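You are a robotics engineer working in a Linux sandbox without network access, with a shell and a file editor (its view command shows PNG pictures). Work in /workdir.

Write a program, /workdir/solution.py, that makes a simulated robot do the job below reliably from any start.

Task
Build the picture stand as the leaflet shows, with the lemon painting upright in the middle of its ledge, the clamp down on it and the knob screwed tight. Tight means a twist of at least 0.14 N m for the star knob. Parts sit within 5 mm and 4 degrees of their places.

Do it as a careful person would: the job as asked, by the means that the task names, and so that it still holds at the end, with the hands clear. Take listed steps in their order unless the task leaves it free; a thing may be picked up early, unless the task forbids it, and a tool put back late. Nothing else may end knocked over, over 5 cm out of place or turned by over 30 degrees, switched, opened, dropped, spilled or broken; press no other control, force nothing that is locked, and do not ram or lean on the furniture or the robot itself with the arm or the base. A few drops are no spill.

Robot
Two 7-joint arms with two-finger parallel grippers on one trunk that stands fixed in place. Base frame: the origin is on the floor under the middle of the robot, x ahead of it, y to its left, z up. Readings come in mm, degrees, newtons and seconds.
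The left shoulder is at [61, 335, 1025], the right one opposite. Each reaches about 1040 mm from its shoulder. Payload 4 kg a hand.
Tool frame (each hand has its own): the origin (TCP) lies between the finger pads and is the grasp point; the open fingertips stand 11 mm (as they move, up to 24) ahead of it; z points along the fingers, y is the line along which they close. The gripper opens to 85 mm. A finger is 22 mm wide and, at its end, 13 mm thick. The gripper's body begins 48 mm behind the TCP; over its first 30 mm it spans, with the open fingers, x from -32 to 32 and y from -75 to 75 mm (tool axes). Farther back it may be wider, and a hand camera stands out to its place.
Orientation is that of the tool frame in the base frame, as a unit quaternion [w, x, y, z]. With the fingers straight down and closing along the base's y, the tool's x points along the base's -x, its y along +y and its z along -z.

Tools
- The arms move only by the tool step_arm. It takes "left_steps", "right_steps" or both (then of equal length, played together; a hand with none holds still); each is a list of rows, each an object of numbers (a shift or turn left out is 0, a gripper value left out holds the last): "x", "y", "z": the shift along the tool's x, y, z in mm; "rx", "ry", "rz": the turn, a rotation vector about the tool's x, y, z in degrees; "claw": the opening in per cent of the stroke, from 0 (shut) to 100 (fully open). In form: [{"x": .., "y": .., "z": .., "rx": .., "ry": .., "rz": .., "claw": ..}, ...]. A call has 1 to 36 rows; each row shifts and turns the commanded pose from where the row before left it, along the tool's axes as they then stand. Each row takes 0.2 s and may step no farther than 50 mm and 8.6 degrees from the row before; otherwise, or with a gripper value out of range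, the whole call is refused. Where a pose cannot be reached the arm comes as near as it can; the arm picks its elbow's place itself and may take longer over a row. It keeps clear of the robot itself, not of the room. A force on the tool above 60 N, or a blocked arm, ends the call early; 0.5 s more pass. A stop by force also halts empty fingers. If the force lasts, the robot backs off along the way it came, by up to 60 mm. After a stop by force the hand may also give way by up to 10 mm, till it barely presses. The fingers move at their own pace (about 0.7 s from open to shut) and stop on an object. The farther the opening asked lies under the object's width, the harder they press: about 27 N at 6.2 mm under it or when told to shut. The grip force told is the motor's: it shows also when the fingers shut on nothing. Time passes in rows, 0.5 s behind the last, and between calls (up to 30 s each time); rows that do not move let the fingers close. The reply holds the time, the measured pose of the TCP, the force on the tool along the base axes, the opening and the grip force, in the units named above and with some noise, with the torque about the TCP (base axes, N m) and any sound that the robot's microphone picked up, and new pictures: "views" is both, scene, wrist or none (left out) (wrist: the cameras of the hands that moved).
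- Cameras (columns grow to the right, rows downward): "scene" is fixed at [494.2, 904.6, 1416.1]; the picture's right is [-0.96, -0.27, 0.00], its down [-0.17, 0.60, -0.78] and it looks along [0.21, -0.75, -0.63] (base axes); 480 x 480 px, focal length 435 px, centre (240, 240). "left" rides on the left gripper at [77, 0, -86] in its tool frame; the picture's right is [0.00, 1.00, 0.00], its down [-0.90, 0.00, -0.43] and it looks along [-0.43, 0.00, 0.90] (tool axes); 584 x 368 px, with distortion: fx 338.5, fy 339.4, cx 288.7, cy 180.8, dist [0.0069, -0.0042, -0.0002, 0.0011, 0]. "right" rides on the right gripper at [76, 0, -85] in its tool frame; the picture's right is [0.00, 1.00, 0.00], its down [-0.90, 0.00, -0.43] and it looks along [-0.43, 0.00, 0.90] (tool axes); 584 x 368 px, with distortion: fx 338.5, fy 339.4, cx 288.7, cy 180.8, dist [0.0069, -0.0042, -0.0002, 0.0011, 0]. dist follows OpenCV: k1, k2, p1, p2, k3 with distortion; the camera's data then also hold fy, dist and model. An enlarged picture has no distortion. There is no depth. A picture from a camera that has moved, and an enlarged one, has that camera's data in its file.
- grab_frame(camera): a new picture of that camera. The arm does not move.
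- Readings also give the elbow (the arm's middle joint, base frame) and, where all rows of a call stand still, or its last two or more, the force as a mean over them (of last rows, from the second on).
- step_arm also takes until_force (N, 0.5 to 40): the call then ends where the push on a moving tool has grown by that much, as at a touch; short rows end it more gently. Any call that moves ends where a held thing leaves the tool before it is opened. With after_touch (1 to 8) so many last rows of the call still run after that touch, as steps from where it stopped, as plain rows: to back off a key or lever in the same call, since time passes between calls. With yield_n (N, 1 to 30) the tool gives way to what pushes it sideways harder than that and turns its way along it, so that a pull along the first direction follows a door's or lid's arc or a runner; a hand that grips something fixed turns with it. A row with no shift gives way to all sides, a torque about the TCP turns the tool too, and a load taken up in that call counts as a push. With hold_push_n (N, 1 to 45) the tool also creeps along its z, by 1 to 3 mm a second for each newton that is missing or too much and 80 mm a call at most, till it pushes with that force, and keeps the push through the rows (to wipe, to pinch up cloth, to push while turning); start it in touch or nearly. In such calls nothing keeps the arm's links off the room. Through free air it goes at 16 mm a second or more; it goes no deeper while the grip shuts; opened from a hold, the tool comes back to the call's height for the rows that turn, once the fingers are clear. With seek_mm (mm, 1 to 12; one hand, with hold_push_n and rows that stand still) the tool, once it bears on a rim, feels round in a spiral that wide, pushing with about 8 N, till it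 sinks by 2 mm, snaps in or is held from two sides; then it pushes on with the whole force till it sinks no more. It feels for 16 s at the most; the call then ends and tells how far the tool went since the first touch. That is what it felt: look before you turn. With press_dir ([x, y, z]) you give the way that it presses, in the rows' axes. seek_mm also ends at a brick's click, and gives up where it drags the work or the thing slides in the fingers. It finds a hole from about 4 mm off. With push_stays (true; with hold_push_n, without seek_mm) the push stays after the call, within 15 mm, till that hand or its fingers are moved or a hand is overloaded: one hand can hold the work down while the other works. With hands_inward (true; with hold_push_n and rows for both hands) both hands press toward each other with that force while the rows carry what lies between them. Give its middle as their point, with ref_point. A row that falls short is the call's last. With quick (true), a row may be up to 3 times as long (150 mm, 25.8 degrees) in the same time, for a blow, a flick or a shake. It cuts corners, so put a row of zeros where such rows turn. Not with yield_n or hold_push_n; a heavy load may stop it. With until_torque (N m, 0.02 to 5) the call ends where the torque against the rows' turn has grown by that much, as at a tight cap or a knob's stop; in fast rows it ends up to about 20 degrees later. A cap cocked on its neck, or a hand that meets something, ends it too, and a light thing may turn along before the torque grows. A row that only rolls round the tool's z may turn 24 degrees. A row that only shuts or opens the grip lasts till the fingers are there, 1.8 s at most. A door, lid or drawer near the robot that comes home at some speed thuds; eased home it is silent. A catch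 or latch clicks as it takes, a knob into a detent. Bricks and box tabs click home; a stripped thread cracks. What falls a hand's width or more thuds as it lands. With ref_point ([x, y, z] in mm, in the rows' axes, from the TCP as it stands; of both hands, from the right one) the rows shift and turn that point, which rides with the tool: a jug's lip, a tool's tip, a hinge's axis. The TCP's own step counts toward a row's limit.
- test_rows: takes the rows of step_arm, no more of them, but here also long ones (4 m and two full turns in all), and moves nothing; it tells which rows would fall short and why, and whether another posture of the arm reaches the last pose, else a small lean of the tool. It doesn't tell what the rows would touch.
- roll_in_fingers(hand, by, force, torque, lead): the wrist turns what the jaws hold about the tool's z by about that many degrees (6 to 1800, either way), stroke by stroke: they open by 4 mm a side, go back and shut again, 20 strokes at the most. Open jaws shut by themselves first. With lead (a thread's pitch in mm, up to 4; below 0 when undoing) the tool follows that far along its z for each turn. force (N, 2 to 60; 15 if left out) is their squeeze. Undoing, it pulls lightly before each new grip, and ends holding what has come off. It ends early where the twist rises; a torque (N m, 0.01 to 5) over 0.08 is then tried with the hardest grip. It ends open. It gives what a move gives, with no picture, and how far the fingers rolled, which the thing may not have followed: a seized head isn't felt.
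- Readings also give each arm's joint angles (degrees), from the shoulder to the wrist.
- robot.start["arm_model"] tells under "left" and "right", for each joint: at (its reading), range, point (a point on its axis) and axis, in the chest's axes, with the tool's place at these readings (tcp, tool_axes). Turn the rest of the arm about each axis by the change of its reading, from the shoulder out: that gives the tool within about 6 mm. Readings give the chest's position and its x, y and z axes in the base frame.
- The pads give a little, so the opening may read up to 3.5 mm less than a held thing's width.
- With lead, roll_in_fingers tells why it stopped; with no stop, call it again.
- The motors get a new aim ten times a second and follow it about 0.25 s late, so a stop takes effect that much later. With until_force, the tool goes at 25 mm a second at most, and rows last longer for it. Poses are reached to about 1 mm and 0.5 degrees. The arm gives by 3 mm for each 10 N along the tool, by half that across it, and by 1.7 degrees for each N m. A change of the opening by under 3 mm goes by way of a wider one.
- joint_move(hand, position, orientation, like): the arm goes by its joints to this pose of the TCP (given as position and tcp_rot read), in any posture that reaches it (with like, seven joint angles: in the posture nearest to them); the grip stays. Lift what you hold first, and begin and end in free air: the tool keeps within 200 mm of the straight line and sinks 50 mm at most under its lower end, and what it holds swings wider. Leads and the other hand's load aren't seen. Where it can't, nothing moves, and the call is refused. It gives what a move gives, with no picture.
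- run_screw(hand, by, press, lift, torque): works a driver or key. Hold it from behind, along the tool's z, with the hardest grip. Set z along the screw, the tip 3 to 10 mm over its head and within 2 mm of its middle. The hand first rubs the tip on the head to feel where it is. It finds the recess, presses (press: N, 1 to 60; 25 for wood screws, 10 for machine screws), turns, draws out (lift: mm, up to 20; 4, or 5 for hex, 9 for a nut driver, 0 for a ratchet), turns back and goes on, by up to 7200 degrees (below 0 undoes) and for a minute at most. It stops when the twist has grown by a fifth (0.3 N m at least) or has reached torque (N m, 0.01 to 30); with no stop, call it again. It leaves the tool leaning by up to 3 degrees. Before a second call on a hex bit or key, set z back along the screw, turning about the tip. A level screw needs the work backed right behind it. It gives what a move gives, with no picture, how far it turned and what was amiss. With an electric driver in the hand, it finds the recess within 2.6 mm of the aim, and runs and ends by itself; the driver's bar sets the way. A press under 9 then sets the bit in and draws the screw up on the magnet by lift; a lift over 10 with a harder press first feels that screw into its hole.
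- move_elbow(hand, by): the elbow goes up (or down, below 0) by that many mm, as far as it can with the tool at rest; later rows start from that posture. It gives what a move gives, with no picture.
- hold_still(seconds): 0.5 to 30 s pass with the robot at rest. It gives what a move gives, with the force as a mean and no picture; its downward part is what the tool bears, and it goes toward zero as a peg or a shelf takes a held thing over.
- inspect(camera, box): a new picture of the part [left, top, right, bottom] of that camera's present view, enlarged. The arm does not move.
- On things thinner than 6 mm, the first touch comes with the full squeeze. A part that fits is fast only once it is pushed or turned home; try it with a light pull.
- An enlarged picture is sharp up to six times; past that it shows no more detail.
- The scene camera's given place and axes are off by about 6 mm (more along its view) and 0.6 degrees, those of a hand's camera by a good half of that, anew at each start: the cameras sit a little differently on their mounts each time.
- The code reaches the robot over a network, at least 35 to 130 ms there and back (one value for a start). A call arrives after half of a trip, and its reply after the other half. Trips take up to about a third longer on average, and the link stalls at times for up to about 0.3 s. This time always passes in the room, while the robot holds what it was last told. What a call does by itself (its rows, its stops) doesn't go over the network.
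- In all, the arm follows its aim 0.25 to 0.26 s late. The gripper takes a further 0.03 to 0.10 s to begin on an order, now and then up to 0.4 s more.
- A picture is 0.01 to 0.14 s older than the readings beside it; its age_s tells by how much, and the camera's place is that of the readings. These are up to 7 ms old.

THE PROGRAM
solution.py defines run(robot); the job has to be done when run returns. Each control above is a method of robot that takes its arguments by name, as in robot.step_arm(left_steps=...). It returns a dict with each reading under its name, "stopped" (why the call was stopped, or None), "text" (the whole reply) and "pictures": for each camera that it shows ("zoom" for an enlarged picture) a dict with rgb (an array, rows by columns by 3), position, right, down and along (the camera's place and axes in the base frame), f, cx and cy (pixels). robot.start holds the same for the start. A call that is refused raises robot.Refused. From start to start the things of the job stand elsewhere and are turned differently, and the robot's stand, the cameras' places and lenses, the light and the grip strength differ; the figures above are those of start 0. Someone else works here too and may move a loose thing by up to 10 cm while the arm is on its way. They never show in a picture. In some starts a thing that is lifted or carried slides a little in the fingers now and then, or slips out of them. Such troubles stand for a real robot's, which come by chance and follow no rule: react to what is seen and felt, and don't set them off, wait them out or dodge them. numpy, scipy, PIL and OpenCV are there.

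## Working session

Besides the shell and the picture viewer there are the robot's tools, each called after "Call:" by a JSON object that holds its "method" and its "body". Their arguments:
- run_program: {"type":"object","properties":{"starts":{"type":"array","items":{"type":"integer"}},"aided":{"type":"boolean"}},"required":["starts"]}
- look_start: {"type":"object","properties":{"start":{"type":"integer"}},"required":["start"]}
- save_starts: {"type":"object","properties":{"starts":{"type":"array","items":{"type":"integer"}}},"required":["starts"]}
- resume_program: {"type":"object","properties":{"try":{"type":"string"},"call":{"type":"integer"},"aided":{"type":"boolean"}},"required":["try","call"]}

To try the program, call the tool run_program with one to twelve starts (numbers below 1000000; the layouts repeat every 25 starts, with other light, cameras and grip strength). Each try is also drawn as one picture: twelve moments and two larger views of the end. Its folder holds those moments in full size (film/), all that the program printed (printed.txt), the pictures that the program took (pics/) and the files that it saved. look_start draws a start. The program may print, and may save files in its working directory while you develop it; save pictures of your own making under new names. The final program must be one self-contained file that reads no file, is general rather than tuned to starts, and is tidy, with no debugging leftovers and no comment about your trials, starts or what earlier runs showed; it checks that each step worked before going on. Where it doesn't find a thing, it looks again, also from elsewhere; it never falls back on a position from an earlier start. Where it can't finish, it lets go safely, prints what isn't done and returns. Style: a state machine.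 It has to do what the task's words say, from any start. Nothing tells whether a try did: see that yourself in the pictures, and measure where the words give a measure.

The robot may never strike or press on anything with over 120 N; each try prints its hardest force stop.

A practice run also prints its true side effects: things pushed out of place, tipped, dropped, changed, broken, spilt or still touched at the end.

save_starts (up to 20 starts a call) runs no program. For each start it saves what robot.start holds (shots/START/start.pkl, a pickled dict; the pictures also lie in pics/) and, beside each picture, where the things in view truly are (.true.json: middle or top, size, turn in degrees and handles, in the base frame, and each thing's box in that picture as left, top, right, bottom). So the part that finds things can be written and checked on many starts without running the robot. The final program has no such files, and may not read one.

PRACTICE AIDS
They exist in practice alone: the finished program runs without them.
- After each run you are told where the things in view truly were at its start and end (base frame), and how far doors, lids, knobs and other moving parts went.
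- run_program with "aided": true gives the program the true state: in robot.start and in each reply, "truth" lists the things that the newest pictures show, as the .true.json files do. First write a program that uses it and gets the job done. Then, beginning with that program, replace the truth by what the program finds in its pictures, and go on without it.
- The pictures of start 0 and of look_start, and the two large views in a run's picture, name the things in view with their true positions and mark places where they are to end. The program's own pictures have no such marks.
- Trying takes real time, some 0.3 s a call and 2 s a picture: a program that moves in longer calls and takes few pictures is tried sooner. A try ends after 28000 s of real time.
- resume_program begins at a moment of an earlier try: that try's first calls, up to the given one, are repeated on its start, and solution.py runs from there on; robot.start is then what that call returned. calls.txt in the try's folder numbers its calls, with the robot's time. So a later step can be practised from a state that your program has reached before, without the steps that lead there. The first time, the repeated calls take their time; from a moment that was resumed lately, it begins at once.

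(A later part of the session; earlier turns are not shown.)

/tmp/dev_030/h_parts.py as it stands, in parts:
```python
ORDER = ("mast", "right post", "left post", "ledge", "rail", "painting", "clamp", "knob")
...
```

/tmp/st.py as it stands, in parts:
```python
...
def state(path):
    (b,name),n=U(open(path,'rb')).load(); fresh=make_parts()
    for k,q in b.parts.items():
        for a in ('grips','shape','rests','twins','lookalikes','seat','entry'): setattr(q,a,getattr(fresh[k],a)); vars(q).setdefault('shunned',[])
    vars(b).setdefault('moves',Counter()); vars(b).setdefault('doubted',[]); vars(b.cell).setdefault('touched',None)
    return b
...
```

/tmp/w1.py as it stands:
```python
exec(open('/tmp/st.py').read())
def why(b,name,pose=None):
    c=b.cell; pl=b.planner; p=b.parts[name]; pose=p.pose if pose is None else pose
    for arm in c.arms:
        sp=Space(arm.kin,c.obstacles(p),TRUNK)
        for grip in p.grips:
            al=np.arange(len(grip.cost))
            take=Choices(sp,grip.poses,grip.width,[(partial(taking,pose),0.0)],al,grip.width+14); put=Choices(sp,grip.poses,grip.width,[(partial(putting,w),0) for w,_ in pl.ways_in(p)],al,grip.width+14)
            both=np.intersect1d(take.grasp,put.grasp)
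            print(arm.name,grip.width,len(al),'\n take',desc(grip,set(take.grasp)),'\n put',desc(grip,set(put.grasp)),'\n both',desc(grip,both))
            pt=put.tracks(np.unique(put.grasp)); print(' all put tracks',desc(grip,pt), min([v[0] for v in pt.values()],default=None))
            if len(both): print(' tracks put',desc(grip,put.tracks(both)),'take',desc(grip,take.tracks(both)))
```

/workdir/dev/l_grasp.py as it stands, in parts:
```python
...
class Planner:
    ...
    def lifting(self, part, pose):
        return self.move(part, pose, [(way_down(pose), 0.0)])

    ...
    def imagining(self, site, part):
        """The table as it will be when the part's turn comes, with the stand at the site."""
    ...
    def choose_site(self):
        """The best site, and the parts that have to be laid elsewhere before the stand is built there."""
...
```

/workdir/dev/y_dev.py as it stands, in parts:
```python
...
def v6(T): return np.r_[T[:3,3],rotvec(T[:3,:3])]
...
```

```bash
cd /workdir; export OPENBLAS_NUM_THREADS=1; cat > /tmp/t45.py <<'E'
exec(open('/tmp/w1.py').read())
import sys,glob
for d in sys.argv[1:]:
    f=sorted(glob.glob(d+'/s_choose_site*.pkl'))[0]; b=state(f); t=time.time()
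    site,aw=b.planner.choose_site(); print(d,v6(site).round()[[0,1,5]],[p.name for p in aw],round(time.time()-t))
    for n in ORDER:
        p=b.parts[n]
        with b.planner.imagining(site,p): q=b.planner.lifting(p,p.pose)
        q0=b.planner.lifting(p,p.pose)
        print('  ',n,q and round(q.cost),q0 and round(q0.cost),end=';')
    print()
E
(python3 /tmp/t45.py runs/030_start15 runs/030_start12 2>&1 | cut -c1-250 | head -40) & (python3 /tmp/t45.py runs/030_start16 runs/030_start21 2>&1 | cut -c1-250 | head -40); wait
```

```text
site [664.  38.] -91 784 ['clamp']
site [630.  43.] -90 814 ['clamp']
site [624.  43.] -90 815 ['clamp']
site [625.  43.] -83 794 ['clamp']
site [645.  43.] -87 792 ['clamp']
site [624.  39.] -97 843 []
runs/030_start15 [664.  38. -91.] ['clamp'] 88
   mast 20 20;   right post 13 13;   left post 15 15;   ledge 3 3;   rail 6 6;   painting None None;   clamp 139 49;   knob 13 13;
site [630. -33.] -90 571 []
site [624. -33.] -90 560 []
site [625. -33.] -83 561 []
site [645. -33.] -87 573 []
site [624. -37.] -97 602 []
runs/030_start12 [624. -33. -90.] [] 49
   mast 28 35;   right post 13 13;   left post 13 13;   ledge 3 3;   rail 4 4;   painting None None;   clamp 6 6;   knob 19 19;
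site [610.  14.] -88 955 []
site [630.   3.] -90 986 []
site [612.   3.] -90 979 []
site [625.  11.] -83 985 []
site [645.   3.] -87 968 ['clamp']
site [618.   3.] -97 1021 []
runs/030_start16 [610.  14. -88.] [] 118
   mast 41 41;   right post 55 55;   left post 13 108;   ledge 3 3;   rail 11 11;   painting None None;   clamp 11 11;   knob 14 14;
site [630.  -1.] -90 636 ['clamp']
site [612.  -1.] -90 643 ['clamp']
site [625.  79.] -83 642 ['mast']
site [645.  83.] -87 647 ['mast']
site [618.  -9.] -97 641 ['clamp']
runs/030_start21 [630.  -1. -90.] ['clamp'] 47
   mast 33 13;   right post 13 13;   left post 14 14;   ledge 4 4;   rail 3 3;   painting 31 31;   clamp 91 5;   knob 13 13;
```

```bash
cd /workdir; ls dev/SCENE.py 2>/dev/null; ./build.sh abcdefghijklmno y_dev.py; python3 -m pyflakes solution.py | head -5
```

```text
3435 ../solution.py
python3.13: No module named pyflakes
```

Call:
{"method": "run_program", "body": {"starts": [24,37,38,40,41,42,45,46,52,57,84,86]}}

```text
start 24: the program ran to its end; ended at 1328 s after 558 calls; force stops 0; side effects: none; picture: runs/032_start24/film.png
truly, at the start (base frame, mm): stand base middle [660.0, 52.0, 766.0], turned -84.0 degrees; long mast middle [680.0, 235.0, 747.0], turned -90.0 degrees; side post middle [612.0, 296.0, 748.0], turned -98.0 degrees; side post middle [646.0, 347.0, 748.0], turned -90.0 degrees; canvas ledge middle [558.0, -270.0, 758.0], turned 89.0 degrees; top rail middle [622.0, 431.0, 749.0], turned 158.0 degrees; lemon painting middle [855.0, -193.0, 826.0], turned -85.0 degrees; canvas clamp middle [690.0, -150.0, 769.0], turned -159.0 degrees; star knob middle [769.0, -196.0, 761.0], turned -31.0 degrees; knob block middle [695.0, -295.0, 749.0], turned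 -90.0 degrees
truly, at the end (base frame, mm): stand base middle [660.0, 52.0, 766.0], turned -84.0 degrees; long mast middle [664.0, 51.0, 900.0], turned -85.0 degrees; side post middle [661.0, -39.0, 847.0], turned -84.0 degrees; side post middle [643.0, 140.0, 847.0], turned -84.0 degrees; canvas ledge middle [629.0, 49.0, 806.0], turned -84.0 degrees; top rail middle [671.0, 52.0, 926.0], turned 96.0 degrees; lemon painting middle [637.0, 50.0, 881.0], turned -84.0 degrees; canvas clamp middle [669.0, 50.0, 980.0], turned -84.0 degrees; star knob middle [657.0, 49.0, 996.0], turned -45.0 degrees
74 cpu=277 set_down
    [471] base 0.63 [-1.5 -0.3 0. ]; HELD knob 334 0.67 0.56 d[ 0.4 -0.1 -0.2 0.1 0.1 -0.1] at[  1.7 -175.3 -33.  -70.5 -40.7 -49.9]
    [475] base 0.63 [ 1.3 -0.5 0.2]; HELD knob 361 0.66 0.57 d[ 0.1 -0. -1.  0.1 0.2 -0.1] at[ -1.6 -222.2 -44.2 -70.3 -40.8 -50.1]
    in block 1.9 [-0.6  0.  -0.5]
[480] t=993 cpu=278 search
[480] t=993 cpu=278 choose_move
[480] t=993 cpu=279 take knob right cost 25 w 27 grasp [ 0. -0. 54.] [-0.  0. -1.] fits
    [483] confirm knob 204 0.59 0.58 [ 1.6  0.  -0.  -0.   0.  -0.6]
    [485] confirm knob 209 0.59 0.58 [ 0.1 -0.6 -0.  -0.   0.   0.2]
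    [487] confirm knob 215 0.61 0.55 [ 0.2  0.4 -0.   0.   0.   0.7]
[490] t=1009 cpu=279 carry
    [495] base 0.60 [0.8 0.1 0. ]; clamp 558 0.68 0.65 [ 0.1 2.9 -0.2 -0.9 -0.1 -0.1]
[500] t=1032 cpu=281 start_thread
    [504] base 0.62 [-0.9 0.1 0. ]; clamp 1390 0.67 0.64 [ 0.1 3. -0.4 -0.8 -0.1 -0. ]; HELD knob 490 0.56 0.41 d[-0.3 0.1 0.7 0.2 -1.1 0. ] at[  1.2  -1.6  31.3  1.  -1.3 -180. ]
    [511] base 0.62 [ 0.4 0.1 -0. ]; clamp 1439 0.69 0.66 [ 0.1 3.1 -0.2 -0.8 -0. -0. ]; HELD knob 448 0.53 0.49 d[-0.3 -0.  0.  0.1 1.  0. ] at[ 0.4 -0.1  4.7 -0.8 -0.3 104.3]
    [515] base 0.62 [-0. -0. 0.]; clamp 1447 0.69 0.67 [ 0.2 3.1 -0.3 -0.8 0.  0. ]; HELD knob 459 0.54 0.52 d[ 0.2 -0. -0.3 0.1 -0.  0. ] at[ -0.1  0.3 -0.2 -0.7  0.7 104. ]
    touch False -3.9 [ 0.6 -0.5  1.7]
    turned -6.4 [-2.3 -1.   3.2]
    [524] base 0.62 [-0.9 -0.5 -0. ]; clamp 1285 0.73 0.69 [-0.7 2.3 -0.4 -0.3 0.  0.2]; HELD knob 450 0.58 0.42 d[ 0.7 -0.  0.1 0.2 -1.1 0.1] at[ -1.1 -0.4 -7.5 -0.4  2.4 142.8]
    pull False -5.0 [ 0.6 -0.2  1.4]
[525] t=1112 cpu=317 tighten
    [528] base 0.62 [ 0.2 0.4 -0. ]; knob 602 0.60 0.56 [-1.  0. -9. -0.7 0.2 22.8]
    [534] base 0.62 [0.9 0.1 0.1]; knob 596 0.65 0.60 [ 0.9  0.1 -10.7 -0.9  0.1 15. ]
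    height -7.45 None
    [540] base 0.62 [ 0.2 0.1 -0. ]; ledge 40 0.03 0.03 [-0.  0.3 -0. -0.  0.  0.5]; knob 589 0.65 0.59 [ 1.4  0.2 -12.8 -1.4  0.4 17.8]
    height -9.59 None
   [542 roll_in_fingers] STOP the twist at the wrist rose to the torque asked for
    [546] base 0.60 [0.1 0.2 0.1]; ledge 39 0.06 0.06 [-0.  0.3 -0. -0.  0.  0.9]; knob 550 0.68 0.61 [ 2.5 -0.2 -13.5 -1.7  0.3 -15.7]
    height -10.16 the twist at the wrist rose to the torque asked for
[547] t=1298 cpu=327 choose_move
[547] t=1298 cpu=327 finish
    [553] base 0.71 [-0.3 -0.1 0. ]; knob 346 0.60 0.55 [ 2.5 -0.1 -13.9 -1.8  0.3 -15.7]
The stand is built and the knob is tight

start 37: the program ran to its end; ended at 1173 s after 494 calls; force stops 0; side effects: none; picture: runs/032_start37/film.png
truly, at the start (base frame, mm): stand base middle [693.0, -28.0, 766.0], turned -90.0 degrees; long mast middle [755.0, 169.0, 747.0], turned -79.0 degrees; side post middle [704.0, 252.0, 748.0], turned -86.0 degrees; side post middle [661.0, 315.0, 748.0], turned -92.0 degrees; canvas ledge middle [617.0, -312.0, 758.0], turned -94.0 degrees; top rail middle [712.0, 466.0, 749.0], turned -104.0 degrees; lemon painting middle [931.0, -258.0, 826.0], turned -106.0 degrees; canvas clamp middle [752.0, -238.0, 769.0], turned -100.0 degrees; star knob middle [723.0, -415.0, 761.0], turned -19.0 degrees; knob block middle [745.0, -345.0, 749.0], turned -90.0 degrees
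truly, at the end (base frame, mm): stand base middle [624.0, -38.0, 766.0], turned -90.0 degrees; long mast middle [629.0, -40.0, 900.0], turned -90.0 degrees; side post middle [616.0, -129.0, 847.0], turned -90.0 degrees; side post middle [616.0, 51.0, 847.0], turned -90.0 degrees; canvas ledge middle [593.0, -38.0, 806.0], turned -90.0 degrees; top rail middle [635.0, -40.0, 926.0], turned 90.0 degrees; lemon painting middle [601.0, -39.0, 881.0], turned -90.0 degrees; canvas clamp middle [633.0, -41.0, 980.0], turned -90.0 degrees; star knob middle [621.0, -41.0, 996.0], turned -36.0 degrees
0.  -1.1  0.4]
    at clamp -0.3 True [-0.9 -0.4  1.3]
    [411] base 0.65 [-0.4 0. -0. ]; right post 238 0.33 0.32 [-0. -0.3 0. -0.8 -0. -0.2]; painting 403 0.84 0.84 [ 0.9 0.7 -0.1 -1.5 -0.  0. ]; HELD clamp 861 0.57 0.47 d[-0.1 0. -0.1 -0.  0.4 -0.1] at[ 0.2 3.8 -0.1 -0.5 -0.1 -0.1]
    [417] base 0.63 [0.8 0. 0.1]; right post 133 0.24 0.24 [-0. -0.2 0. -1.  0. -0.1]; clamp 934 0.61 0.54 [-0.2 2.8 -0.4 -1.1 -0.2 -0.6]
    seated clamp [2.9 1.3]
[417] t=841 cpu=224 choose_move
[417] t=841 cpu=225 take knob right cost 44 w 27 grasp [ 0. -0. 54.] [-0.  0. -1.] fits
    [423] confirm knob 205 0.7 0.67 [ 0.7 -0.3 -0.  -0.  -0.  -0.7]
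    [425] confirm knob 218 0.68 0.65 [-0.2 -0.1 -0.  -0.  -0.  -0.3]
    [427] confirm knob 229 0.53 0.5 [ 0.1  0.1 -0.   0.   0.   0.5]
[431] t=869 cpu=226 carry
    [434] base 0.86 [ 0.5 -0.5 -0.1]; clamp 447 0.74 0.70 [ 0.6 2.9 -0.7 -1.2 -0. -0.2]
[439] t=885 cpu=229 start_thread
    [443] base 0.88 [-0.3 0.6 0.1]; clamp 1128 0.74 0.72 [-0.3 2.8 -0.3 -1.3 0. -0.2]; HELD knob 460 0.58 0.51 d[-1.3 0. -0.7 -0. -0.1 -0. ] at[ 0.3  1.5 32.7  0.3  0.1 -60.1]
    [449] base 0.87 [-0.2 0.1 0. ]; clamp 1424 0.70 0.69 [-0.3 2.8 -0.5 -1.2 0. -0.1]; HELD knob 450 0.56 0.54 d[ 0.9 -0.  0.2 -0.  0.2 0. ] at[ 0.2  0.4  4.3 -1.2  1. 109.2]
    [453] base 0.85 [ 0. -0. 0.]; clamp 1475 0.70 0.68 [-0.4 2.8 -0.5 -1.2 0. -0.1]; HELD knob 445 0.55 0.52 d[-0.3 0.  0.3 -0.  0.2 0.1] at[ -0.6 -0.7 -1.2 -1.2  0.9 109.1]
    touch False -4.3 [ 0.7 -0.9  1.4]
    turned -7.6 [-2.1  0.4  3.2]
    [462] base 0.81 [-0.9 -0.5 0.1]; clamp 1382 0.67 0.53 [-1.3 1.2 -0.7 -1.5 -0. -0.1]; HELD knob 435 0.59 0.37 d[-0.3 0. -0.3 -0.1 0.3 0.1] at[ -1.5  0.2 -7.2 -0.9  1.1 148.4]
    pull False -5.0 [ 0.5 -1.2  0.9]
[463] t=962 cpu=269 tighten
    [466] base 0.84 [ 0.1 0.4 -0.1]; knob 560 0.65 0.64 [-1.5 -0.4 -8.8 -1.7 0.3 29.3]
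    [472] base 0.84 [0.9 0.1 0. ]; knob 541 0.65 0.63 [ -0.5  0. -10.9 -1.3  0.2 28.9]
    height -7.55 None
    [478] base 0.83 [ 0.3 -0.1 0. ]; knob 515 0.69 0.65 [ 0.5 -0. -13.6 -1.2  0.5 31.5]
    height -10.17 None
   [480 roll_in_fingers] STOP the twist at the wrist rose to the torque asked for
    [484] base 0.81 [ 0.9 0.4 -0.1]; knob 507 0.69 0.60 [ 2.9  0. -13.5 -1.7  0.6 49.3]
    height -10.4 the twist at the wrist rose to the torque asked for
[485] t=1147 cpu=278 choose_move
[485] t=1147 cpu=278 finish
    [492] base 0.75 [-0.5 -0.3 0. ]; knob 382 0.58 0.55 [ 3.3 -0.2 -14.1 -1.6  0.7 49.3]
The stand is built and the knob is tight

start 38: the program ran to its end; ended at 1534 s after 665 calls; force stops 0; side effects: none; picture: runs/032_start38/film.png
truly, at the start (base frame, mm): stand base middle [689.0, -75.0, 766.0], turned -89.0 degrees; long mast middle [719.0, 134.0, 747.0], turned -92.0 degrees; side post middle [713.0, 196.0, 748.0], turned -87.0 degrees; side post middle [731.0, 275.0, 748.0], turned -98.0 degrees; canvas ledge middle [604.0, -384.0, 758.0], turned -83.0 degrees; top rail middle [652.0, 417.0, 749.0], turned -64.0 degrees; lemon painting middle [922.0, -326.0, 826.0], turned -81.0 degrees; canvas clamp middle [860.0, -151.0, 769.0], turned 57.0 degrees; star knob middle [741.0, -265.0, 761.0], turned 69.0 degrees; knob block middle [745.0, -395.0, 749.0], turned -90.0 degrees
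truly, at the end (base frame, mm): stand base middle [623.0, -54.0, 766.0], turned -97.0 degrees; long mast middle [626.0, -57.0, 900.0], turned -97.0 degrees; side post middle [603.0, -143.0, 847.0], turned -97.0 degrees; side post middle [626.0, 35.0, 847.0], turned -97.0 degrees; canvas ledge middle [592.0, -51.0, 806.0], turned -97.0 degrees; top rail middle [633.0, -57.0, 926.0], turned -97.0 degrees; lemon painting middle [600.0, -51.0, 881.0], turned -97.0 degrees; canvas clamp middle [631.0, -58.0, 980.0], turned -96.0 degrees; star knob middle [619.0, -57.0, 996.0], turned -55.0 degrees
]
    at clamp -0.2 False [ 0.8 -0.3  3.1]
    [571] base 0.69 [-0.3 0.2 -0.1]; painting 281 0.76 0.73 [ 0.5 -0.1 -0.2 -1.5 0.1 0.1]; HELD clamp 927 0.63 0.59 d[-0.3 -0.1 -0.1 0.  0.4 -0. ] at[ 1.3 1.6 -0.5 -0.3 0.4 0.3]
    [577] base 0.70 [-0.6 0.5 -0.1]; clamp 784 0.56 0.53 [ 0.4 3. -0.6 -0.6 0.3 0.5]
    seated clamp [3.1 0.8]
[577] t=1178 cpu=327 choose_move
[577] t=1178 cpu=327 take knob right cost 40 w 27 grasp [-0.  0. 54.] [ 0.  0. -1.] fits
    [581] confirm knob 183 0.71 0.69 [ 0.3  0.2 -0.  -0.  -0.  -7.1]
    [583] confirm knob 213 0.71 0.69 [-0.3 -0.3 -0.  -0.   0.  -0.1]
    [585] confirm knob 234 0.55 0.48 [ 0.3  0.2 -0.  -0.   0.  -0.3]
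[588] t=1197 cpu=328 carry
    [593] base 0.75 [1.4 0.3 0.3]; clamp 462 0.72 0.69 [ 1.3 2.4 -0.6 -1.2 0. -0.1]
[598] t=1219 cpu=332 start_thread
    [602] base 0.73 [-1.  0.3 0. ]; clamp 1180 0.71 0.69 [ 0.6 2.4 -0.4 -1.3 0.1 0.1]; HELD knob 496 0.54 0.51 d[-0.1 -0. -0.5 -0.1 -0.6 0. ] at[ -0.9  0.4 33.  0.2  0.3 -60. ]
    [608] base 0.73 [0.3 0. 0. ]; clamp 1231 0.71 0.69 [ 0.6 2.3 -0.5 -1.3 0.1 0.1]; HELD knob 445 0.58 0.41 d[-0.3 0.  0.5 0.2 1.5 -0.1] at[ 1.  0.6 4.2 -0.8 -0.8 45.3]
    [612] base 0.74 [-0. 0. -0.]; clamp 1264 0.71 0.69 [ 0.7 2.3 -0.5 -1.3 0.2 0.1]; HELD knob 447 0.58 0.43 d[-0.  0.  0.  0.2 0.1 0. ] at[ 0.8 -0.6 -0.4 -1.  0.4 45.5]
    touch False -4.2 [-0.3 -1.1  1.4]
    turned -8.8 [-2.7  0.7  4.4]
    [621] base 0.78 [-0.4 0. -0. ]; clamp 1177 0.71 0.56 [-0.3 2. -0.4 -1.3 0.  0.3]; HELD knob 392 0.56 0.42 d[ 0.5 0. -0.3 0.1 -0.8 0. ] at[-0.8 0. -7.8 -1.4 1.5 86. ]
    pull False -5.0 [ 0.2 -1.2  1.6]
[622] t=1291 cpu=369 tighten
    [625] base 0.77 [-0. 0. -0.]; knob 560 0.62 0.59 [-0.3 -0.3 -8.5 -1.4 0.5 25.7]
    [631] base 0.78 [ 0.8 -0.1 -0. ]; knob 547 0.64 0.60 [ 0.8  0.1 -10.8 -1.1  0.6 27.5]
    height -7.49 None
    [637] base 0.77 [0.2 0.2 0. ]; knob 528 0.64 0.63 [ 1.1 -0.1 -13.  -0.9  1.  28.1]
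    height -10.0 None
   [639 roll_in_fingers] STOP the twist at the wrist rose to the torque asked for
    [643] base 0.72 [ 0.2 -0.1 0. ]; knob 540 0.66 0.60 [ 2.8 -0.1 -13.2 -1.1  1.  45.9]
    height -10.16 the twist at the wrist rose to the torque asked for
[644] t=1478 cpu=378 choose_move
[644] t=1478 cpu=378 push_back
    [655] confirm rest 387 0.74 0.7 [-8.7 38.7 -0.   0.   0.  32.8]
[655] t=1506 cpu=382 choose_move
[655] t=1506 cpu=382 finish
    [662] base 0.73 [-0.5 0.4 -0.2]; knob 408 0.62 0.53 [ 3.3 -0.2 -12.6 -1.1  1.  45.9]
The stand is built and the knob is tight

start 40: the program ran to its end; ended at 1565 s after 643 calls; force stops 0; side effects: none; picture: runs/032_start40/film.png
truly, at the start (base frame, mm): stand base middle [663.0, 38.0, 766.0], turned -91.0 degrees; long mast middle [739.0, 233.0, 747.0], turned -91.0 degrees; side post middle [645.0, 289.0, 748.0], turned -98.0 degrees; side post middle [775.0, 380.0, 748.0], turned -61.0 degrees; canvas ledge middle [674.0, -180.0, 758.0], turned 168.0 degrees; top rail middle [726.0, 472.0, 749.0], turned -1.0 degrees; lemon painting middle [899.0, -238.0, 826.0], turned -72.0 degrees; canvas clamp middle [900.0, 48.0, 769.0], turned 167.0 degrees; star knob middle [646.0, -284.0, 761.0], turned 126.0 degrees; knob block middle [745.0, -295.0, 749.0], turned -90.0 degrees
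truly, at the end (base frame, mm): stand base middle [663.0, 38.0, 766.0], turned -91.0 degrees; long mast middle [667.0, 36.0, 900.0], turned -91.0 degrees; side post middle [657.0, 127.0, 847.0], turned -91.0 degrees; canvas ledge middle [632.0, 38.0, 806.0], turned -91.0 degrees; top rail middle [674.0, 36.0, 926.0], turned -91.0 degrees; lemon painting middle [640.0, 38.0, 881.0], turned -91.0 degrees; canvas clamp middle [672.0, 35.0, 980.0], turned -91.0 degrees; star knob middle [660.0, 35.0, 996.0], turned 72.0 degrees
0.3]
    [558] confirm knob 209 0.58 0.49 [-0.   0.1 -0.  -0.   0.  -0.7]
[561] t=1242 cpu=450 carry
    [564] base 0.57 [-0.5 0.1 -0.2]; clamp 553 0.56 0.55 [-0.1 2.  0.1 -1.5 -0.2 -0.4]
[569] t=1259 cpu=452 start_thread
    [573] base 0.58 [-0.4 0.2 0. ]; clamp 1228 0.62 0.54 [ 0.2 2.2 -0.1 -1.7 -0.1 -0. ]; HELD knob 555 0.58 0.55 d[10.1 -0.  4.1 0.1 2.1 -0.1] at[ 6.8 -10.5 28.3 -1.  -1.8 -59.9]
Trouble: the knob has slid in the fingers
[573] t=1260 cpu=454 recover
[574] t=1264 cpu=454 search
[574] t=1264 cpu=454 choose_way
[574] t=1264 cpu=454 carry
    [577] base 0.57 [ 0.6 -0.2 -0. ]; clamp 553 0.54 0.52 [ 0.4 2.3 -0.1 -1.3 -0.2 -0.3]
[578] t=1269 cpu=456 start_thread
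    [582] base 0.57 [-0.5 0.5 0.1]; clamp 1279 0.64 0.56 [ 0.2 2.1 -0.2 -1.7 -0.1 -0.1]; HELD knob 519 0.54 0.52 d[ 0.1 -0. -0.3 0.1 -0.2 -0.1] at[ -0.4  0.1 32.8  0.3  0.3 -60.1]
    [588] base 0.58 [-0.1 -0.3 -0. ]; clamp 1432 0.57 0.49 [ 0.7 2.8 -0.4 -1.3 -0.1 -0. ]; HELD knob 475 0.58 0.55 d[ 2.1 0. -0.6 0.1 -2. -0.1] at[-0.2 -0.4 4.8 -2.2 2.5 38.2]
    [592] base 0.57 [ 0. -0.1 -0. ]; clamp 1484 0.59 0.52 [ 0.7 2.7 -0.4 -1.4 -0.2 -0. ]; HELD knob 510 0.57 0.56 d[-0.  0.  0.  0.1 0.1 -0. ] at[ 0.4 -0.8 0. -1.2 0.3 38.4]
    touch False -4.5 [-0.7 -0.4 -1.1]
    turned -7.5 [-3.5 -0.7  2.7]
    [601] base 0.54 [ 0.2 -0.7 -0. ]; clamp 1169 0.62 0.56 [ 0.5 1.9 -0.2 -0.7 -0.1 -0.3]; HELD knob 534 0.60 0.58 d[-0.3 0.1 -0.4 -0. -0.1 -0. ] at[-0. -0. -7.1 -1.1 0.9 77.8]
    pull False -4.8 [0.5 1.4 0.9]
[602] t=1320 cpu=471 tighten
    [605] base 0.57 [ 0.1 0.6 -0. ]; knob 537 0.61 0.59 [ 1. -0.3 -9. -1.3 -0.3 17.4]
    [611] base 0.56 [ 0.2 -0.1 0. ]; knob 534 0.50 0.45 [ 0.7  0.1 -10.9 -1.  -0.3 -18.9]
    height -7.06 None
    [617] base 0.54 [0.4 0.2 0. ]; knob 491 0.58 0.53 [ 2.4  0.1 -12.9 -1.1 -0.4 -13.5]
    height -9.13 None
   [619 roll_in_fingers] STOP the twist at the wrist rose to the torque asked for
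    [623] base 0.50 [ 1.4 0.3 -0.1]; knob 534 0.59 0.53 [ 2.  0.5 -14.  -1.2  0.9 38.4]
    height -10.59 the twist at the wrist rose to the torque asked for
[624] t=1513 cpu=480 choose_move
[624] t=1513 cpu=480 push_back
    [633] confirm rest 392 0.7 0.67 [-9.4 39.1 -0.  -0.   0.  32.5]
[633] t=1538 cpu=483 choose_move
[633] t=1538 cpu=483 finish
    [639] base 0.68 [-1.3 0.2 0.2]; right post 145 0.15 0.15 [ 0.1 -0.2 0. -1.  0.1 -0.1]; left post 193 0.38 0.37 [ 0. -0.2 0. -0.9 0.2 0.2]; knob 408 0.57 0.53 [ 2.5  0.3 -13.9 -1.2  1.  38.4]
The stand is built and the knob is tight

start 41: the program ran to its end; ended at 1504 s after 608 calls; force stops 0; side effects: none; picture: runs/032_start41/film.png
truly, at the start (base frame, mm): stand base middle [611.0, 14.0, 766.0], turned -88.0 degrees; long mast middle [654.0, 190.0, 747.0], turned -93.0 degrees; side post middle [612.0, 260.0, 748.0], turned -91.0 degrees; side post middle [646.0, 297.0, 748.0], turned -90.0 degrees; canvas ledge middle [737.0, -215.0, 758.0], turned 176.0 degrees; top rail middle [759.0, 441.0, 749.0], turned 62.0 degrees; lemon painting middle [937.0, -183.0, 826.0], turned -91.0 degrees; canvas clamp middle [777.0, -30.0, 769.0], turned -16.0 degrees; star knob middle [548.0, -198.0, 761.0], turned 125.0 degrees
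truly, at the end (base frame, mm): stand base middle [611.0, 14.0, 766.0], turned -88.0 degrees; long mast middle [615.0, 12.0, 900.0], turned -89.0 degrees; side post middle [605.0, -77.0, 847.0], turned -89.0 degrees; side post middle [600.0, 103.0, 847.0], turned -89.0 degrees; canvas ledge middle [579.0, 13.0, 806.0], turned -88.0 degrees; top rail middle [621.0, 12.0, 926.0], turned -88.0 degrees; lemon painting middle [588.0, 13.0, 881.0], turned -88.0 degrees; canvas clamp middle [619.0, 11.0, 980.0], turned -88.0 degrees; star knob middle [608.0, 10.0, 996.0], turned 141.0 degrees
 painting 1031 0.78 0.61 [ 0.9 2.1 -0. -0.7 0.  0.2]; HELD clamp 1038 0.63 0.55 d[ 0.2 0.  0.3 0.1 -0.1 -0.2] at[ 1.4 2.6 -0.2 -0.6 -0.1 0. ]
    [523] base 0.79 [0.6 0.5 0. ]; left post 32 0.14 0.08 [-0. -0.2 0. -1. -0. -0. ]; clamp 770 0.64 0.50 [ 1.3 2.9 -0.5 -1.6 -0.1 0.1]
    seated clamp [3.2 1.6]
[523] t=1136 cpu=393 choose_move
[523] t=1136 cpu=394 take knob right cost 26 w 27 grasp [-0. -0. 54.] [ 0.  0. -1.] fits
    [527] confirm knob 206 0.72 0.71 [-0.1  0.5  0.  -0.   0.  -0.1]
    [529] confirm knob 218 0.72 0.69 [ 0.4  0.2  0.  -0.   0.  -0.1]
    [531] confirm knob 233 0.61 0.56 [ 0.  -0.   0.   0.  -0.  -0.2]
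[534] t=1164 cpu=394 carry
    [537] base 0.68 [0.7 0.2 0. ]; clamp 485 0.61 0.59 [ 0.6 2.6 -0.1 -1.2 -0.1 -0.2]
[542] t=1182 cpu=396 start_thread
    [546] base 0.71 [-0.7 -0.  0. ]; clamp 1092 0.63 0.59 [ 1.  2.8 -0.6 -1.3 -0.1 -0.1]; HELD knob 522 0.56 0.51 d[ 0.5 0.1 -0.3 -0. -0.8 -0.1] at[  0.1  -0.3  32.4  -0.  -0.9 -120.1]
    [553] base 0.68 [ 0.3 -0. -0. ]; clamp 1239 0.65 0.56 [ 0.9 3. -0.5 -1.2 -0.2 -0. ]; HELD knob 502 0.54 0.41 d[-0.8 0. -0.1 -0.  1.9 -0.1] at[ 1.9  0.7  4.7 -2.2 -0.1 167.6]
    [558] base 0.67 [-0. -0. 0.]; clamp 1280 0.64 0.55 [ 0.9 3.1 -0.5 -1.1 -0.1 0. ]; HELD knob 501 0.54 0.38 d[-0.1 0.  0. -0.1 0.  0. ] at[ 1.  0.7 -1.6 -0.3  1.8 167.3]
    touch False -4.3 [0.3 0.2 0.1]
    turned -8.0 [-2.5 -0.6  2.2]
    [567] base 0.66 [ 0.4 0. -0. ]; clamp 1172 0.66 0.57 [ 1.5 1.9 0.2 -1.3 0.1 -0. ]; HELD knob 472 0.62 0.50 d[ 1.  0.1 0.  0. -1.9 -0.1] at[  1.3  0.5  -7.6  -1.1  -4. -152.2]
    pull False -4.9 [ 0.8  0.  -1.5]
[568] t=1261 cpu=430 tighten
    [571] base 0.70 [ 0.5 0.3 -0.1]; knob 592 0.62 0.57 [ 1.  0.2 -8.5 -1.7 0.7 26.7]
    [577] base 0.67 [-0.4 -0.1 -0.1]; knob 633 0.67 0.65 [ 0.4 -0. -10.6 -0.9  0.5 64.7]
    height -7.08 None
    [583] base 0.67 [0. 0.1 0.1]; knob 562 0.64 0.61 [ 0.5  0. -12.6 -1.2 -0.2 11. ]
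    height -9.14 None
   [585 roll_in_fingers] STOP the twist at the wrist rose to the torque asked for
    [589] base 0.66 [ 1.  0.3 -0.1]; knob 526 0.72 0.70 [ 2.  0.4 -13.6 -1.6 -0.8 -11.6]
    height -10.47 the twist at the wrist rose to the torque asked for
[590] t=1451 cpu=439 choose_move
[590] t=1451 cpu=439 push_back
    [599] confirm rest 579 0.65 0.63 [-5.9 40.  -0.   0.  -0.  33.5]
[599] t=1478 cpu=443 choose_move
[599] t=1478 cpu=443 finish
    [606] base 0.73 [-1.7 -0.7 -0. ]; knob 333 0.59 0.57 [ 3.3  0.2 -13.8 -1.6 -0.7 -11.6]
The stand is built and the knob is tight

start 42: the program ran to its end; ended at 2105 s after 856 calls; force stops 0; side effects: none; picture: runs/032_start42/film.png
truly, at the start (base frame, mm): stand base middle [681.0, -12.0, 766.0], turned 165.0 degrees; long mast middle [682.0, 180.0, 747.0], turned -95.0 degrees; side post middle [671.0, 242.0, 748.0], turned -89.0 degrees; side post middle [649.0, 318.0, 748.0], turned -94.0 degrees; canvas ledge middle [561.0, -312.0, 758.0], turned 78.0 degrees; top rail middle [747.0, 419.0, 749.0], turned 148.0 degrees; lemon painting middle [838.0, -321.0, 826.0], turned -106.0 degrees; canvas clamp middle [731.0, -244.0, 769.0], turned 72.0 degrees; star knob middle [713.0, -427.0, 761.0], turned 80.0 degrees; knob block middle [695.0, -345.0, 749.0], turned -90.0 degrees
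truly, at the end (base frame, mm): stand base middle [627.0, -8.0, 766.0], turned -90.0 degrees; long mast middle [631.0, -8.0, 900.0], turned -90.0 degrees; side post middle [620.0, 82.0, 847.0], turned -90.0 degrees; side post middle [618.0, -98.0, 847.0], turned -90.0 degrees; canvas ledge middle [596.0, -8.0, 806.0], turned -90.0 degrees; top rail middle [638.0, -9.0, 926.0], turned 90.0 degrees; lemon painting middle [604.0, -8.0, 881.0], turned -90.0 degrees; canvas clamp middle [636.0, -8.0, 980.0], turned -91.0 degrees; star knob middle [616.0, 300.0, 761.0], turned 1.0 degrees
nob 403 0.56 0.56 [ 0.3 -1.6  0.   0.  -0.   3. ]
[715] t=1633 cpu=611 search
[715] t=1633 cpu=611 choose_move
[715] t=1633 cpu=660 take knob left cost 162 w 14 grasp [-0. -9.  1.] [0.  0.5 0.9] [ 586. -260.]
    [720] confirm knob 217 0.62 0.59 [-0.2  0.1  0.   0.  -0.  -0.1]
    [722] confirm knob 218 0.57 0.53 [ 0.2 -0.1  0.   0.  -0.  -0.7]
    [724] confirm knob 205 0.58 0.55 [-0.   0.5  0.   0.  -0.  -1.9]
[728] t=1686 cpu=661 carry
[733] t=1700 cpu=664 set_down
    [746] confirm knob 413 0.58 0.54 [ 0.3 -0.7  0.  -0.   0.   0.2]
[746] t=1722 cpu=669 search
[746] t=1722 cpu=669 choose_move
[746] t=1722 cpu=724 take knob left cost 154 w 14 grasp [-0. -9.  1.] [0.  0.5 0.9] [616. 300.]
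    [751] confirm knob 217 0.54 0.49 [-0.1 -0.7  0.  -0.  -0.   0.8]
    [753] confirm knob 217 0.48 0.44 [ 0.  -0.1  0.  -0.   0.   0.4]
    [755] confirm knob 209 0.59 0.56 [-0.1 -0.1  0.   0.  -0.  -1.7]
[758] t=1773 cpu=725 carry
[763] t=1807 cpu=746 set_down
    [776] confirm knob 405 0.61 0.6 [ 0.1 -2.8  0.  -0.  -0.   2.6]
[776] t=1828 cpu=751 search
[776] t=1828 cpu=752 choose_move
[776] t=1828 cpu=800 take knob left cost 162 w 14 grasp [-0. -9.  1.] [0.  0.5 0.9] [ 586. -260.]
    [780] confirm knob 217 0.62 0.6 [-0.1  0.1  0.   0.  -0.  -0.2]
    [782] confirm knob 218 0.61 0.58 [ 0.1  0.   0.   0.  -0.  -1.4]
    [784] confirm knob 204 0.61 0.55 [ 0.6  0.5  0.   0.  -0.   1.7]
[788] t=1877 cpu=800 carry
[793] t=1892 cpu=803 set_down
    [806] confirm knob 413 0.57 0.53 [ 0.3 -0.3  0.  -0.   0.  -0.1]
[806] t=1908 cpu=804 search
[806] t=1908 cpu=804 choose_move
[806] t=1908 cpu=857 take knob left cost 154 w 14 grasp [-0. -9.  1.] [0.  0.5 0.9] [616. 300.]
    [811] confirm knob 217 0.49 0.44 [-0.2 -0.6  0.  -0.   0.  -0. ]
    [813] confirm knob 217 0.5 0.47 [-0.1 -0.8  0.  -0.   0.  -0. ]
    [815] confirm knob 201 0.59 0.56 [ 0.5  0.1  0.  -0.   0.   1.9]
[819] t=1959 cpu=858 carry
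[828] t=1997 cpu=871 set_down
    [841] confirm knob 410 0.63 0.6 [ 0.3 -0.9  0.  -0.  -0.  -0.5]
[841] t=2013 cpu=872 search
[841] t=2013 cpu=872 choose_move
[841] t=2013 cpu=919 look_again
No way to go on with the knob
[841] t=2013 cpu=919 search
    [853] confirm base 1123 0.65 0.65 [-0.1 -0.2 -0.  -0.  -0.  -0. ]
    knob [0.55, 0.42]
    tumbled knob []
    [853] found knob [615. 300. 761.] up [ 0.  0. -1.]
[853] t=2070 cpu=944 choose_move
[853] t=2070 cpu=993 look_again
No way to go on with the knob
[853] t=2070 cpu=993 give_up
Not done: fitting the knob, tightening the knob

start 45: the program ran to its end; ended at 1301 s after 574 calls; force stops 0; side effects: none; picture: runs/032_start45/film.png
truly, at the start (base frame, mm): stand base middle [680.0, 106.0, 766.0], turned -97.0 degrees; long mast middle [665.0, 291.0, 747.0], turned -88.0 degrees; side post middle [636.0, 343.0, 748.0], turned -90.0 degrees; side post middle [625.0, 422.0, 748.0], turned -95.0 degrees; canvas ledge middle [567.0, -300.0, 758.0], turned 117.0 degrees; top rail middle [729.0, 484.0, 749.0], turned -174.0 degrees; lemon painting middle [804.0, -226.0, 826.0], turned -78.0 degrees; canvas clamp middle [542.0, -103.0, 769.0], turned 119.0 degrees; star knob middle [696.0, -360.0, 761.0], turned -164.0 degrees; knob block middle [695.0, -245.0, 749.0], turned -90.0 degrees
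truly, at the end (base frame, mm): stand base middle [625.0, 101.0, 766.0], turned -83.0 degrees; long mast middle [630.0, 100.0, 900.0], turned -83.0 degrees; side post middle [606.0, 189.0, 847.0], turned -83.0 degrees; side post middle [628.0, 10.0, 847.0], turned -83.0 degrees; canvas ledge middle [594.0, 97.0, 806.0], turned -83.0 degrees; top rail middle [636.0, 101.0, 926.0], turned 97.0 degrees; lemon painting middle [602.0, 97.0, 881.0], turned -83.0 degrees; canvas clamp middle [634.0, 100.0, 980.0], turned -83.0 degrees; star knob middle [623.0, 99.0, 996.0], turned 99.0 degrees
 clamp [2.9 2. ]
[499] t=980 cpu=234 choose_move
[499] t=980 cpu=235 take knob right cost 25 w 27 grasp [-0.  0. 54.] [ 0.  0. -1.] fits
    [502] confirm knob 205 0.69 0.67 [-0.3 -0.6 -0.  -0.  -0.   0.7]
    [504] confirm knob 219 0.7 0.67 [ 0.   0.3 -0.  -0.   0.   0.3]
    [506] confirm knob 228 0.59 0.57 [ 0.1 -0.2 -0.  -0.   0.  -0.4]
[509] t=999 cpu=235 carry
    [514] base 0.75 [ 0.2 0.8 -0.1]; ledge 228 0.33 0.11 [-0.  0.2 -0. -0.  0.  0.1]; clamp 476 0.63 0.60 [ 0.8 2.5 -0.1 -1.6 -0.1 -0.1]
[519] t=1019 cpu=237 start_thread
    [523] base 0.76 [-0.3 0.1 0. ]; ledge 228 0.37 0.19 [-0.  0.2 -0. -0. -0.  0.1]; clamp 1198 0.72 0.70 [ 0.8 2.2 -0.3 -2. -0.  0. ]; HELD knob 498 0.54 0.50 d[-0.1 0. -0.2 -0. -0.7 0. ] at[ 0.1  0.4 32.8  0.3  0.7 -60.2]
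    [529] base 0.76 [-0.2 -0.3 -0. ]; ledge 221 0.35 0.23 [-0.  0.2 -0. -0. -0.  0.1]; clamp 1256 0.70 0.67 [ 1.  2.5 -0.6 -1.7 -0.  0.1]; HELD knob 468 0.52 0.40 d[-0.1 -0.  0.2 -0.1 2. -0. ] at[ 2.4 1.5 5. -1.2 -1.3 38.1]
    [533] base 0.77 [ 0.1 -0. -0. ]; ledge 221 0.35 0.14 [-0.  0.2 -0. -0. -0.  0.1]; clamp 1293 0.71 0.69 [ 1.  2.5 -0.5 -1.7 -0.  0.2]; HELD knob 468 0.51 0.40 d[ 0. -0.  0. -0.1 -0.2 0.1] at[ 1.2 0.1 -0.2 -1.8 0.9 38.2]
    touch False -4.3 [ 0.4 -0.3  1.9]
    turned -8.0 [-2.2 -0.8  2.5]
    [542] base 0.74 [-0.1 -0.3 0.1]; ledge 178 0.27 0.27 [-0.  0.5 0.  0.  0. -0.4]; clamp 1178 0.69 0.56 [ 1.1 2. -0.5 -1.5 -0.  0.2]; HELD knob 434 0.60 0.39 d[ 0.7 0. -0.1 -0. -1.  0.1] at[ 1. -0.1 -7.8 -1.9 1.6 78.9]
    pull False -4.9 [ 0.6 -0.9  1.6]
[543] t=1092 cpu=274 tighten
    [546] base 0.74 [ 0.  0.4 -0.1]; ledge 208 0.35 0.24 [ 0.  0.2 0. -0.  0. -0. ]; knob 596 0.61 0.59 [ 1.1 -0.1 -8.8 -1.7 0.3 19. ]
    [552] base 0.74 [ 0.4 0.1 -0. ]; ledge 230 0.36 0.17 [ 0.  0.2 0. -0.  0. -0.1]; knob 590 0.63 0.63 [ 1.1  0.2 -10.7 -1.5  0.2 32.2]
    height -7.35 None
    [558] base 0.74 [-0.  0.1 0. ]; ledge 237 0.37 0.26 [ 0.  0.2 0.  0.  0. -0.1]; knob 582 0.66 0.64 [ 1.7 -0. -12.6 -1.9  0.2 31.3]
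    height -9.33 None
   [560 roll_in_fingers] STOP the twist at the wrist rose to the torque asked for
    [564] base 0.68 [ 0.9 -0.1 -0.1]; knob 541 0.64 0.60 [ 1.9 -0.1 -13.6 -1.7  0.6 38.3]
    height -10.02 the twist at the wrist rose to the torque asked for
[565] t=1276 cpu=283 choose_move
[565] t=1276 cpu=283 finish
    [571] base 0.72 [-0.9 0.2 0.1]; rail 179 0.39 0.27 [ 1.7 2.5 0.2 -0.4 0.1 0.1]; knob 353 0.62 0.54 [ 2.5 -0.4 -14.3 -1.7  0.6 38.3]
The stand is built and the knob is tight

start 46: the program ran to its end; ended at 1472 s after 627 calls; force stops 0; side effects: none; picture: runs/032_start46/film.png
truly, at the start (base frame, mm): stand base middle [665.0, 39.0, 766.0], turned -179.0 degrees; long mast middle [653.0, 184.0, 747.0], turned -91.0 degrees; side post middle [731.0, 288.0, 748.0], turned -96.0 degrees; side post middle [652.0, 387.0, 748.0], turned -95.0 degrees; canvas ledge middle [554.0, -280.0, 758.0], turned -81.0 degrees; top rail middle [702.0, 453.0, 749.0], turned -172.0 degrees; lemon painting middle [850.0, -203.0, 826.0], turned -117.0 degrees; canvas clamp middle [727.0, -117.0, 769.0], turned -120.0 degrees; star knob middle [657.0, -403.0, 761.0], turned 115.0 degrees
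truly, at the end (base frame, mm): stand base middle [630.0, -2.0, 766.0], turned -90.0 degrees; long mast middle [634.0, -2.0, 900.0], turned -90.0 degrees; side post middle [622.0, -92.0, 847.0], turned -90.0 degrees; side post middle [621.0, 88.0, 847.0], turned 90.0 degrees; canvas ledge middle [598.0, -2.0, 806.0], turned -90.0 degrees; top rail middle [640.0, -2.0, 926.0], turned 90.0 degrees; lemon painting middle [606.0, -2.0, 881.0], turned -90.0 degrees; canvas clamp middle [638.0, -2.0, 980.0], turned -90.0 degrees; star knob middle [627.0, -2.0, 996.0], turned 94.0 degrees
-0.1]
    at clamp -0.1 False [0.  0.1 3.5]
    [544] base 0.75 [-0.1 0. -0. ]; ledge 119 0.36 0.34 [ 0.1 0.  0.  0. -0. -0.2]; painting 215 0.91 0.90 [-0. -0.4 0. -1.9 -0.1 -0.3]; HELD clamp 925 0.66 0.61 d[ 0.3 -0. -0.3 0.1 -0. -0. ] at[ 0.5 3.3 -0.3 -0.9 0.  0.1]
    [550] base 0.75 [ 0.4 -0.1 0.1]; clamp 881 0.67 0.58 [ 0.4 3.4 -0.3 -1.1 -0.1 -0. ]
    seated clamp [3.4 1.1]
[550] t=1153 cpu=343 choose_move
[550] t=1153 cpu=344 take knob right cost 28 w 27 grasp [ 0. -0. 54.] [-0.  0. -1.] fits
    [554] confirm knob 204 0.72 0.69 [ 0.1 -0.3 -0.  -0.  -0.  -0.3]
    [556] confirm knob 214 0.7 0.69 [-0.1  0.2 -0.  -0.  -0.  -0.2]
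    [558] confirm knob 235 0.54 0.51 [ 0.  -0.4 -0.   0.   0.   0. ]
[562] t=1175 cpu=345 carry
    [565] base 0.57 [ 0.2 -0.4 -0.1]; clamp 482 0.58 0.52 [ 0.7 3.3 -0.3 -1.1 -0.1 -0.2]
[570] t=1190 cpu=347 start_thread
    [574] base 0.58 [-0.  0.4 0. ]; clamp 1231 0.65 0.58 [ 0.5 3.4 -0.4 -1. -0.1 -0. ]; HELD knob 404 0.58 0.55 d[ 0.4 0. -0.4 -0.1 -1.2 0. ] at[  1.  -0.5  32.6  1.  -0.9 -120.1]
    [581] base 0.59 [-0.4 0.  0. ]; clamp 1291 0.64 0.57 [ 0.7 3.6 -0.3 -0.9 -0.1 -0.1]; HELD knob 492 0.50 0.46 d[-0.2 -0. -0.3 -0.  2.9 -0. ] at[ 3.  2.5  5.  -0.9 -2.6 107. ]
    [585] base 0.60 [-0.2 -0.1 -0. ]; clamp 1312 0.66 0.60 [ 0.7 3.6 -0.3 -0.9 -0. -0. ]; HELD knob 490 0.50 0.46 d[ 0.3 0.  0.1 -0. -0.7 0.1] at[ 1.4 -0.4 -0.9 -0.8  1.2 107.3]
    touch False -4.1 [-0.4 -0.8  0.6]
    turned -7.2 [-3.5  0.1  2. ]
    [594] base 0.58 [-0.4 -0.3 0.1]; clamp 1181 0.69 0.64 [ 0.3 2.3 0.6 -1. -0.1 -0.2]; HELD knob 505 0.54 0.35 d[ 0.2 0.  0.3 -0.1 -0.4 0. ] at[ -0.  1.2 -8.2 -0.9  1.7 148.5]
    pull False -5.2 [ 0.2 -0.3 -1.3]
[595] t=1266 cpu=382 tighten
    [598] base 0.59 [0.4 0.5 0. ]; knob 587 0.60 0.56 [-0.5 0.2 -8.8 -1.4 0.6 27.5]
    [604] base 0.59 [-0.5 -0.1 -0.1]; knob 615 0.58 0.53 [ -0.7 -0.3 -11.2 -1.8  0.5 29.1]
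    height -7.49 None
    [610] base 0.58 [-0.5 0.1 0. ]; knob 494 0.67 0.60 [ 0.3 -0.4 -13.6 -1.4 -0.5 -9.9]
    height -9.8 None
   [612 roll_in_fingers] STOP the twist at the wrist rose to the torque asked for
    [616] base 0.60 [ 1. -0.1 -0. ]; knob 495 0.71 0.69 [ 0.8 -0.2 -13.9 -1.6 -0.1 -12.5]
    height -10.06 the twist at the wrist rose to the torque asked for
[617] t=1444 cpu=391 choose_move
[617] t=1444 cpu=391 finish
    [623] base 0.80 [ 0.1 0.3 -0.1]; left post 70 0.30 0.29 [ 0. -0.2 0. -0.9 0.1 0. ]; knob 332 0.60 0.58 [ 0.5 -0. -14.3 -1.6 -0.1 -12.5]
The stand is built and the knob is tight

start 52: the program ran to its end; ended at 1414 s after 578 calls; force stops 0; side effects: none; picture: runs/032_start52/film.png
truly, at the start (base frame, mm): stand base middle [672.0, 65.0, 766.0], turned 166.0 degrees; long mast middle [671.0, 261.0, 747.0], turned -92.0 degrees; side post middle [708.0, 357.0, 748.0], turned -88.0 degrees; side post middle [629.0, 416.0, 748.0], turned -86.0 degrees; canvas ledge middle [545.0, -230.0, 758.0], turned 91.0 degrees; top rail middle [653.0, 488.0, 749.0], turned -3.0 degrees; lemon painting middle [795.0, -235.0, 826.0], turned -88.0 degrees; canvas clamp middle [903.0, -125.0, 769.0], turned -107.0 degrees; star knob middle [685.0, -161.0, 761.0], turned -3.0 degrees; knob block middle [695.0, -245.0, 749.0], turned -90.0 degrees
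truly, at the end (base frame, mm): stand base middle [612.0, 51.0, 766.0], turned -90.0 degrees; long mast middle [616.0, 49.0, 900.0], turned -90.0 degrees; side post middle [603.0, -40.0, 847.0], turned -90.0 degrees; side post middle [604.0, 140.0, 847.0], turned -90.0 degrees; canvas ledge middle [581.0, 51.0, 806.0], turned -90.0 degrees; top rail middle [622.0, 49.0, 926.0], turned -90.0 degrees; lemon painting middle [589.0, 51.0, 881.0], turned -90.0 degrees; canvas clamp middle [620.0, 48.0, 980.0], turned -90.0 degrees; star knob middle [609.0, 48.0, 996.0], turned -54.0 degrees
0.8 5.3 96.9 -0.8 -0.2 -0.2]
    at clamp 69.3 False [-0.4 -0.5 -0.6]
    at clamp 3.8 False [0.1 0.5 0.1]
    at clamp 0.2 False [ 0.2 -0.6  3.4]
    [495] base 0.77 [-0.5 0.5 0.2]; painting 389 0.83 0.83 [-0.4 -0.1 -0.1 -1.6 -0. -0.6]; HELD clamp 1000 0.67 0.63 d[-0.3 -0.1 0.1 0.1 -0.1 -0. ] at[-0.6 3.6 -0.4 -0.9 -0.1 -0.3]
    [501] base 0.79 [-0.6 -0.6 -0.2]; clamp 1011 0.67 0.66 [-0.3 3.4 -0.2 -0.8 0.  0. ]
    seated clamp [3.4 0.8]
[501] t=1067 cpu=315 choose_move
[501] t=1067 cpu=315 take knob right cost 25 w 27 grasp [ 0. -0. 54.] [-0.  0. -1.] fits
    [505] confirm knob 206 0.66 0.62 [ 0.2  0.2 -0.  -0.  -0.   0.2]
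    [507] confirm knob 222 0.62 0.59 [-0.1  0.2 -0.   0.   0.  -0.3]
    [509] confirm knob 236 0.49 0.47 [ 0.1 -0.1 -0.   0.   0.  -0.2]
[513] t=1091 cpu=316 carry
    [518] base 0.55 [1. 0.1 0.2]; clamp 554 0.62 0.57 [-0.7 3.1 -0.1 -1.4 -0.1 -0.2]
[523] t=1115 cpu=319 start_thread
    [527] base 0.56 [-0.1 0.3 0.1]; clamp 1278 0.63 0.59 [-0.6 3.1 -0.2 -1.1 -0.1 0.1]; HELD knob 477 0.51 0.39 d[-1.3 -0.  0.4 -0.1 1.2 0. ] at[-1.6 -0.2 32.3 -1.2 -0.9 -0.1]
    [533] base 0.55 [-0.1 -0.4 -0. ]; clamp 1418 0.61 0.57 [ 0.1 3.7 -0.4 -0.6 -0.1 -0.3]; HELD knob 482 0.52 0.47 d[ 1.1 -0. -1.1 -0.  0.2 -0.1] at[ 0.3  1.7  5.3 -0.9  1. 102. ]
    [537] base 0.55 [ 0.1 0.1 -0. ]; clamp 1480 0.61 0.58 [ 0.1 3.6 -0.4 -0.7 -0.2 -0.4]; HELD knob 480 0.51 0.43 d[-0.1 0.  0.1 -0. -0.5 0. ] at[ -0.8  0.  -1.1 -0.3  0.9 102.2]
    touch False -3.4 [-0.2 -0.3  0.4]
    turned -6.9 [-3.3  0.  -0.2]
    [546] base 0.55 [ 0.1 -0.2 0. ]; clamp 1270 0.65 0.56 [ 0.5 1.9 0.6 -1.  0.3 -0.2]; HELD knob 399 0.62 0.41 d[ 0.8 0.  0.3 -0. -1.3 -0.1] at[ 0.2  1.1 -7.3 -1.1  2.5 141.5]
    pull False -4.8 [ 1.8 -0.4 -0.8]
[547] t=1191 cpu=357 tighten
    [550] base 0.56 [-0.  0.5 -0. ]; knob 520 0.57 0.51 [-0.  0.3 -8.5 -1.3 0.2 23. ]
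    [556] base 0.56 [-0.5 -0.  0. ]; knob 504 0.60 0.58 [ -1.2  0. -10.8 -1.2  0.4 55.1]
    height -7.13 None
    [562] base 0.56 [0.1 0.3 0. ]; knob 483 0.62 0.61 [ -0.1 -0. -13.  -1.3 -0.  56.5]
    height -9.14 None
   [564 roll_in_fingers] STOP the twist at the wrist rose to the torque asked for
    [568] base 0.55 [1.9 0.1 0. ]; knob 521 0.62 0.55 [ 1.9  0.2 -13.8 -1.5  0.4 41.7]
    height -10.4 the twist at the wrist rose to the torque asked for
[569] t=1380 cpu=368 choose_move
[569] t=1380 cpu=368 finish
    [575] base 0.73 [-1.3 0. -0.1]; knob 412 0.54 0.52 [ 2.5 -0. -14.6 -1.5  0.5 41.7]
The stand is built and the knob is tight

start 57: the program ran to its end; ended at 1207 s after 550 calls; force stops 0; side effects: none; picture: runs/032_start57/film.png
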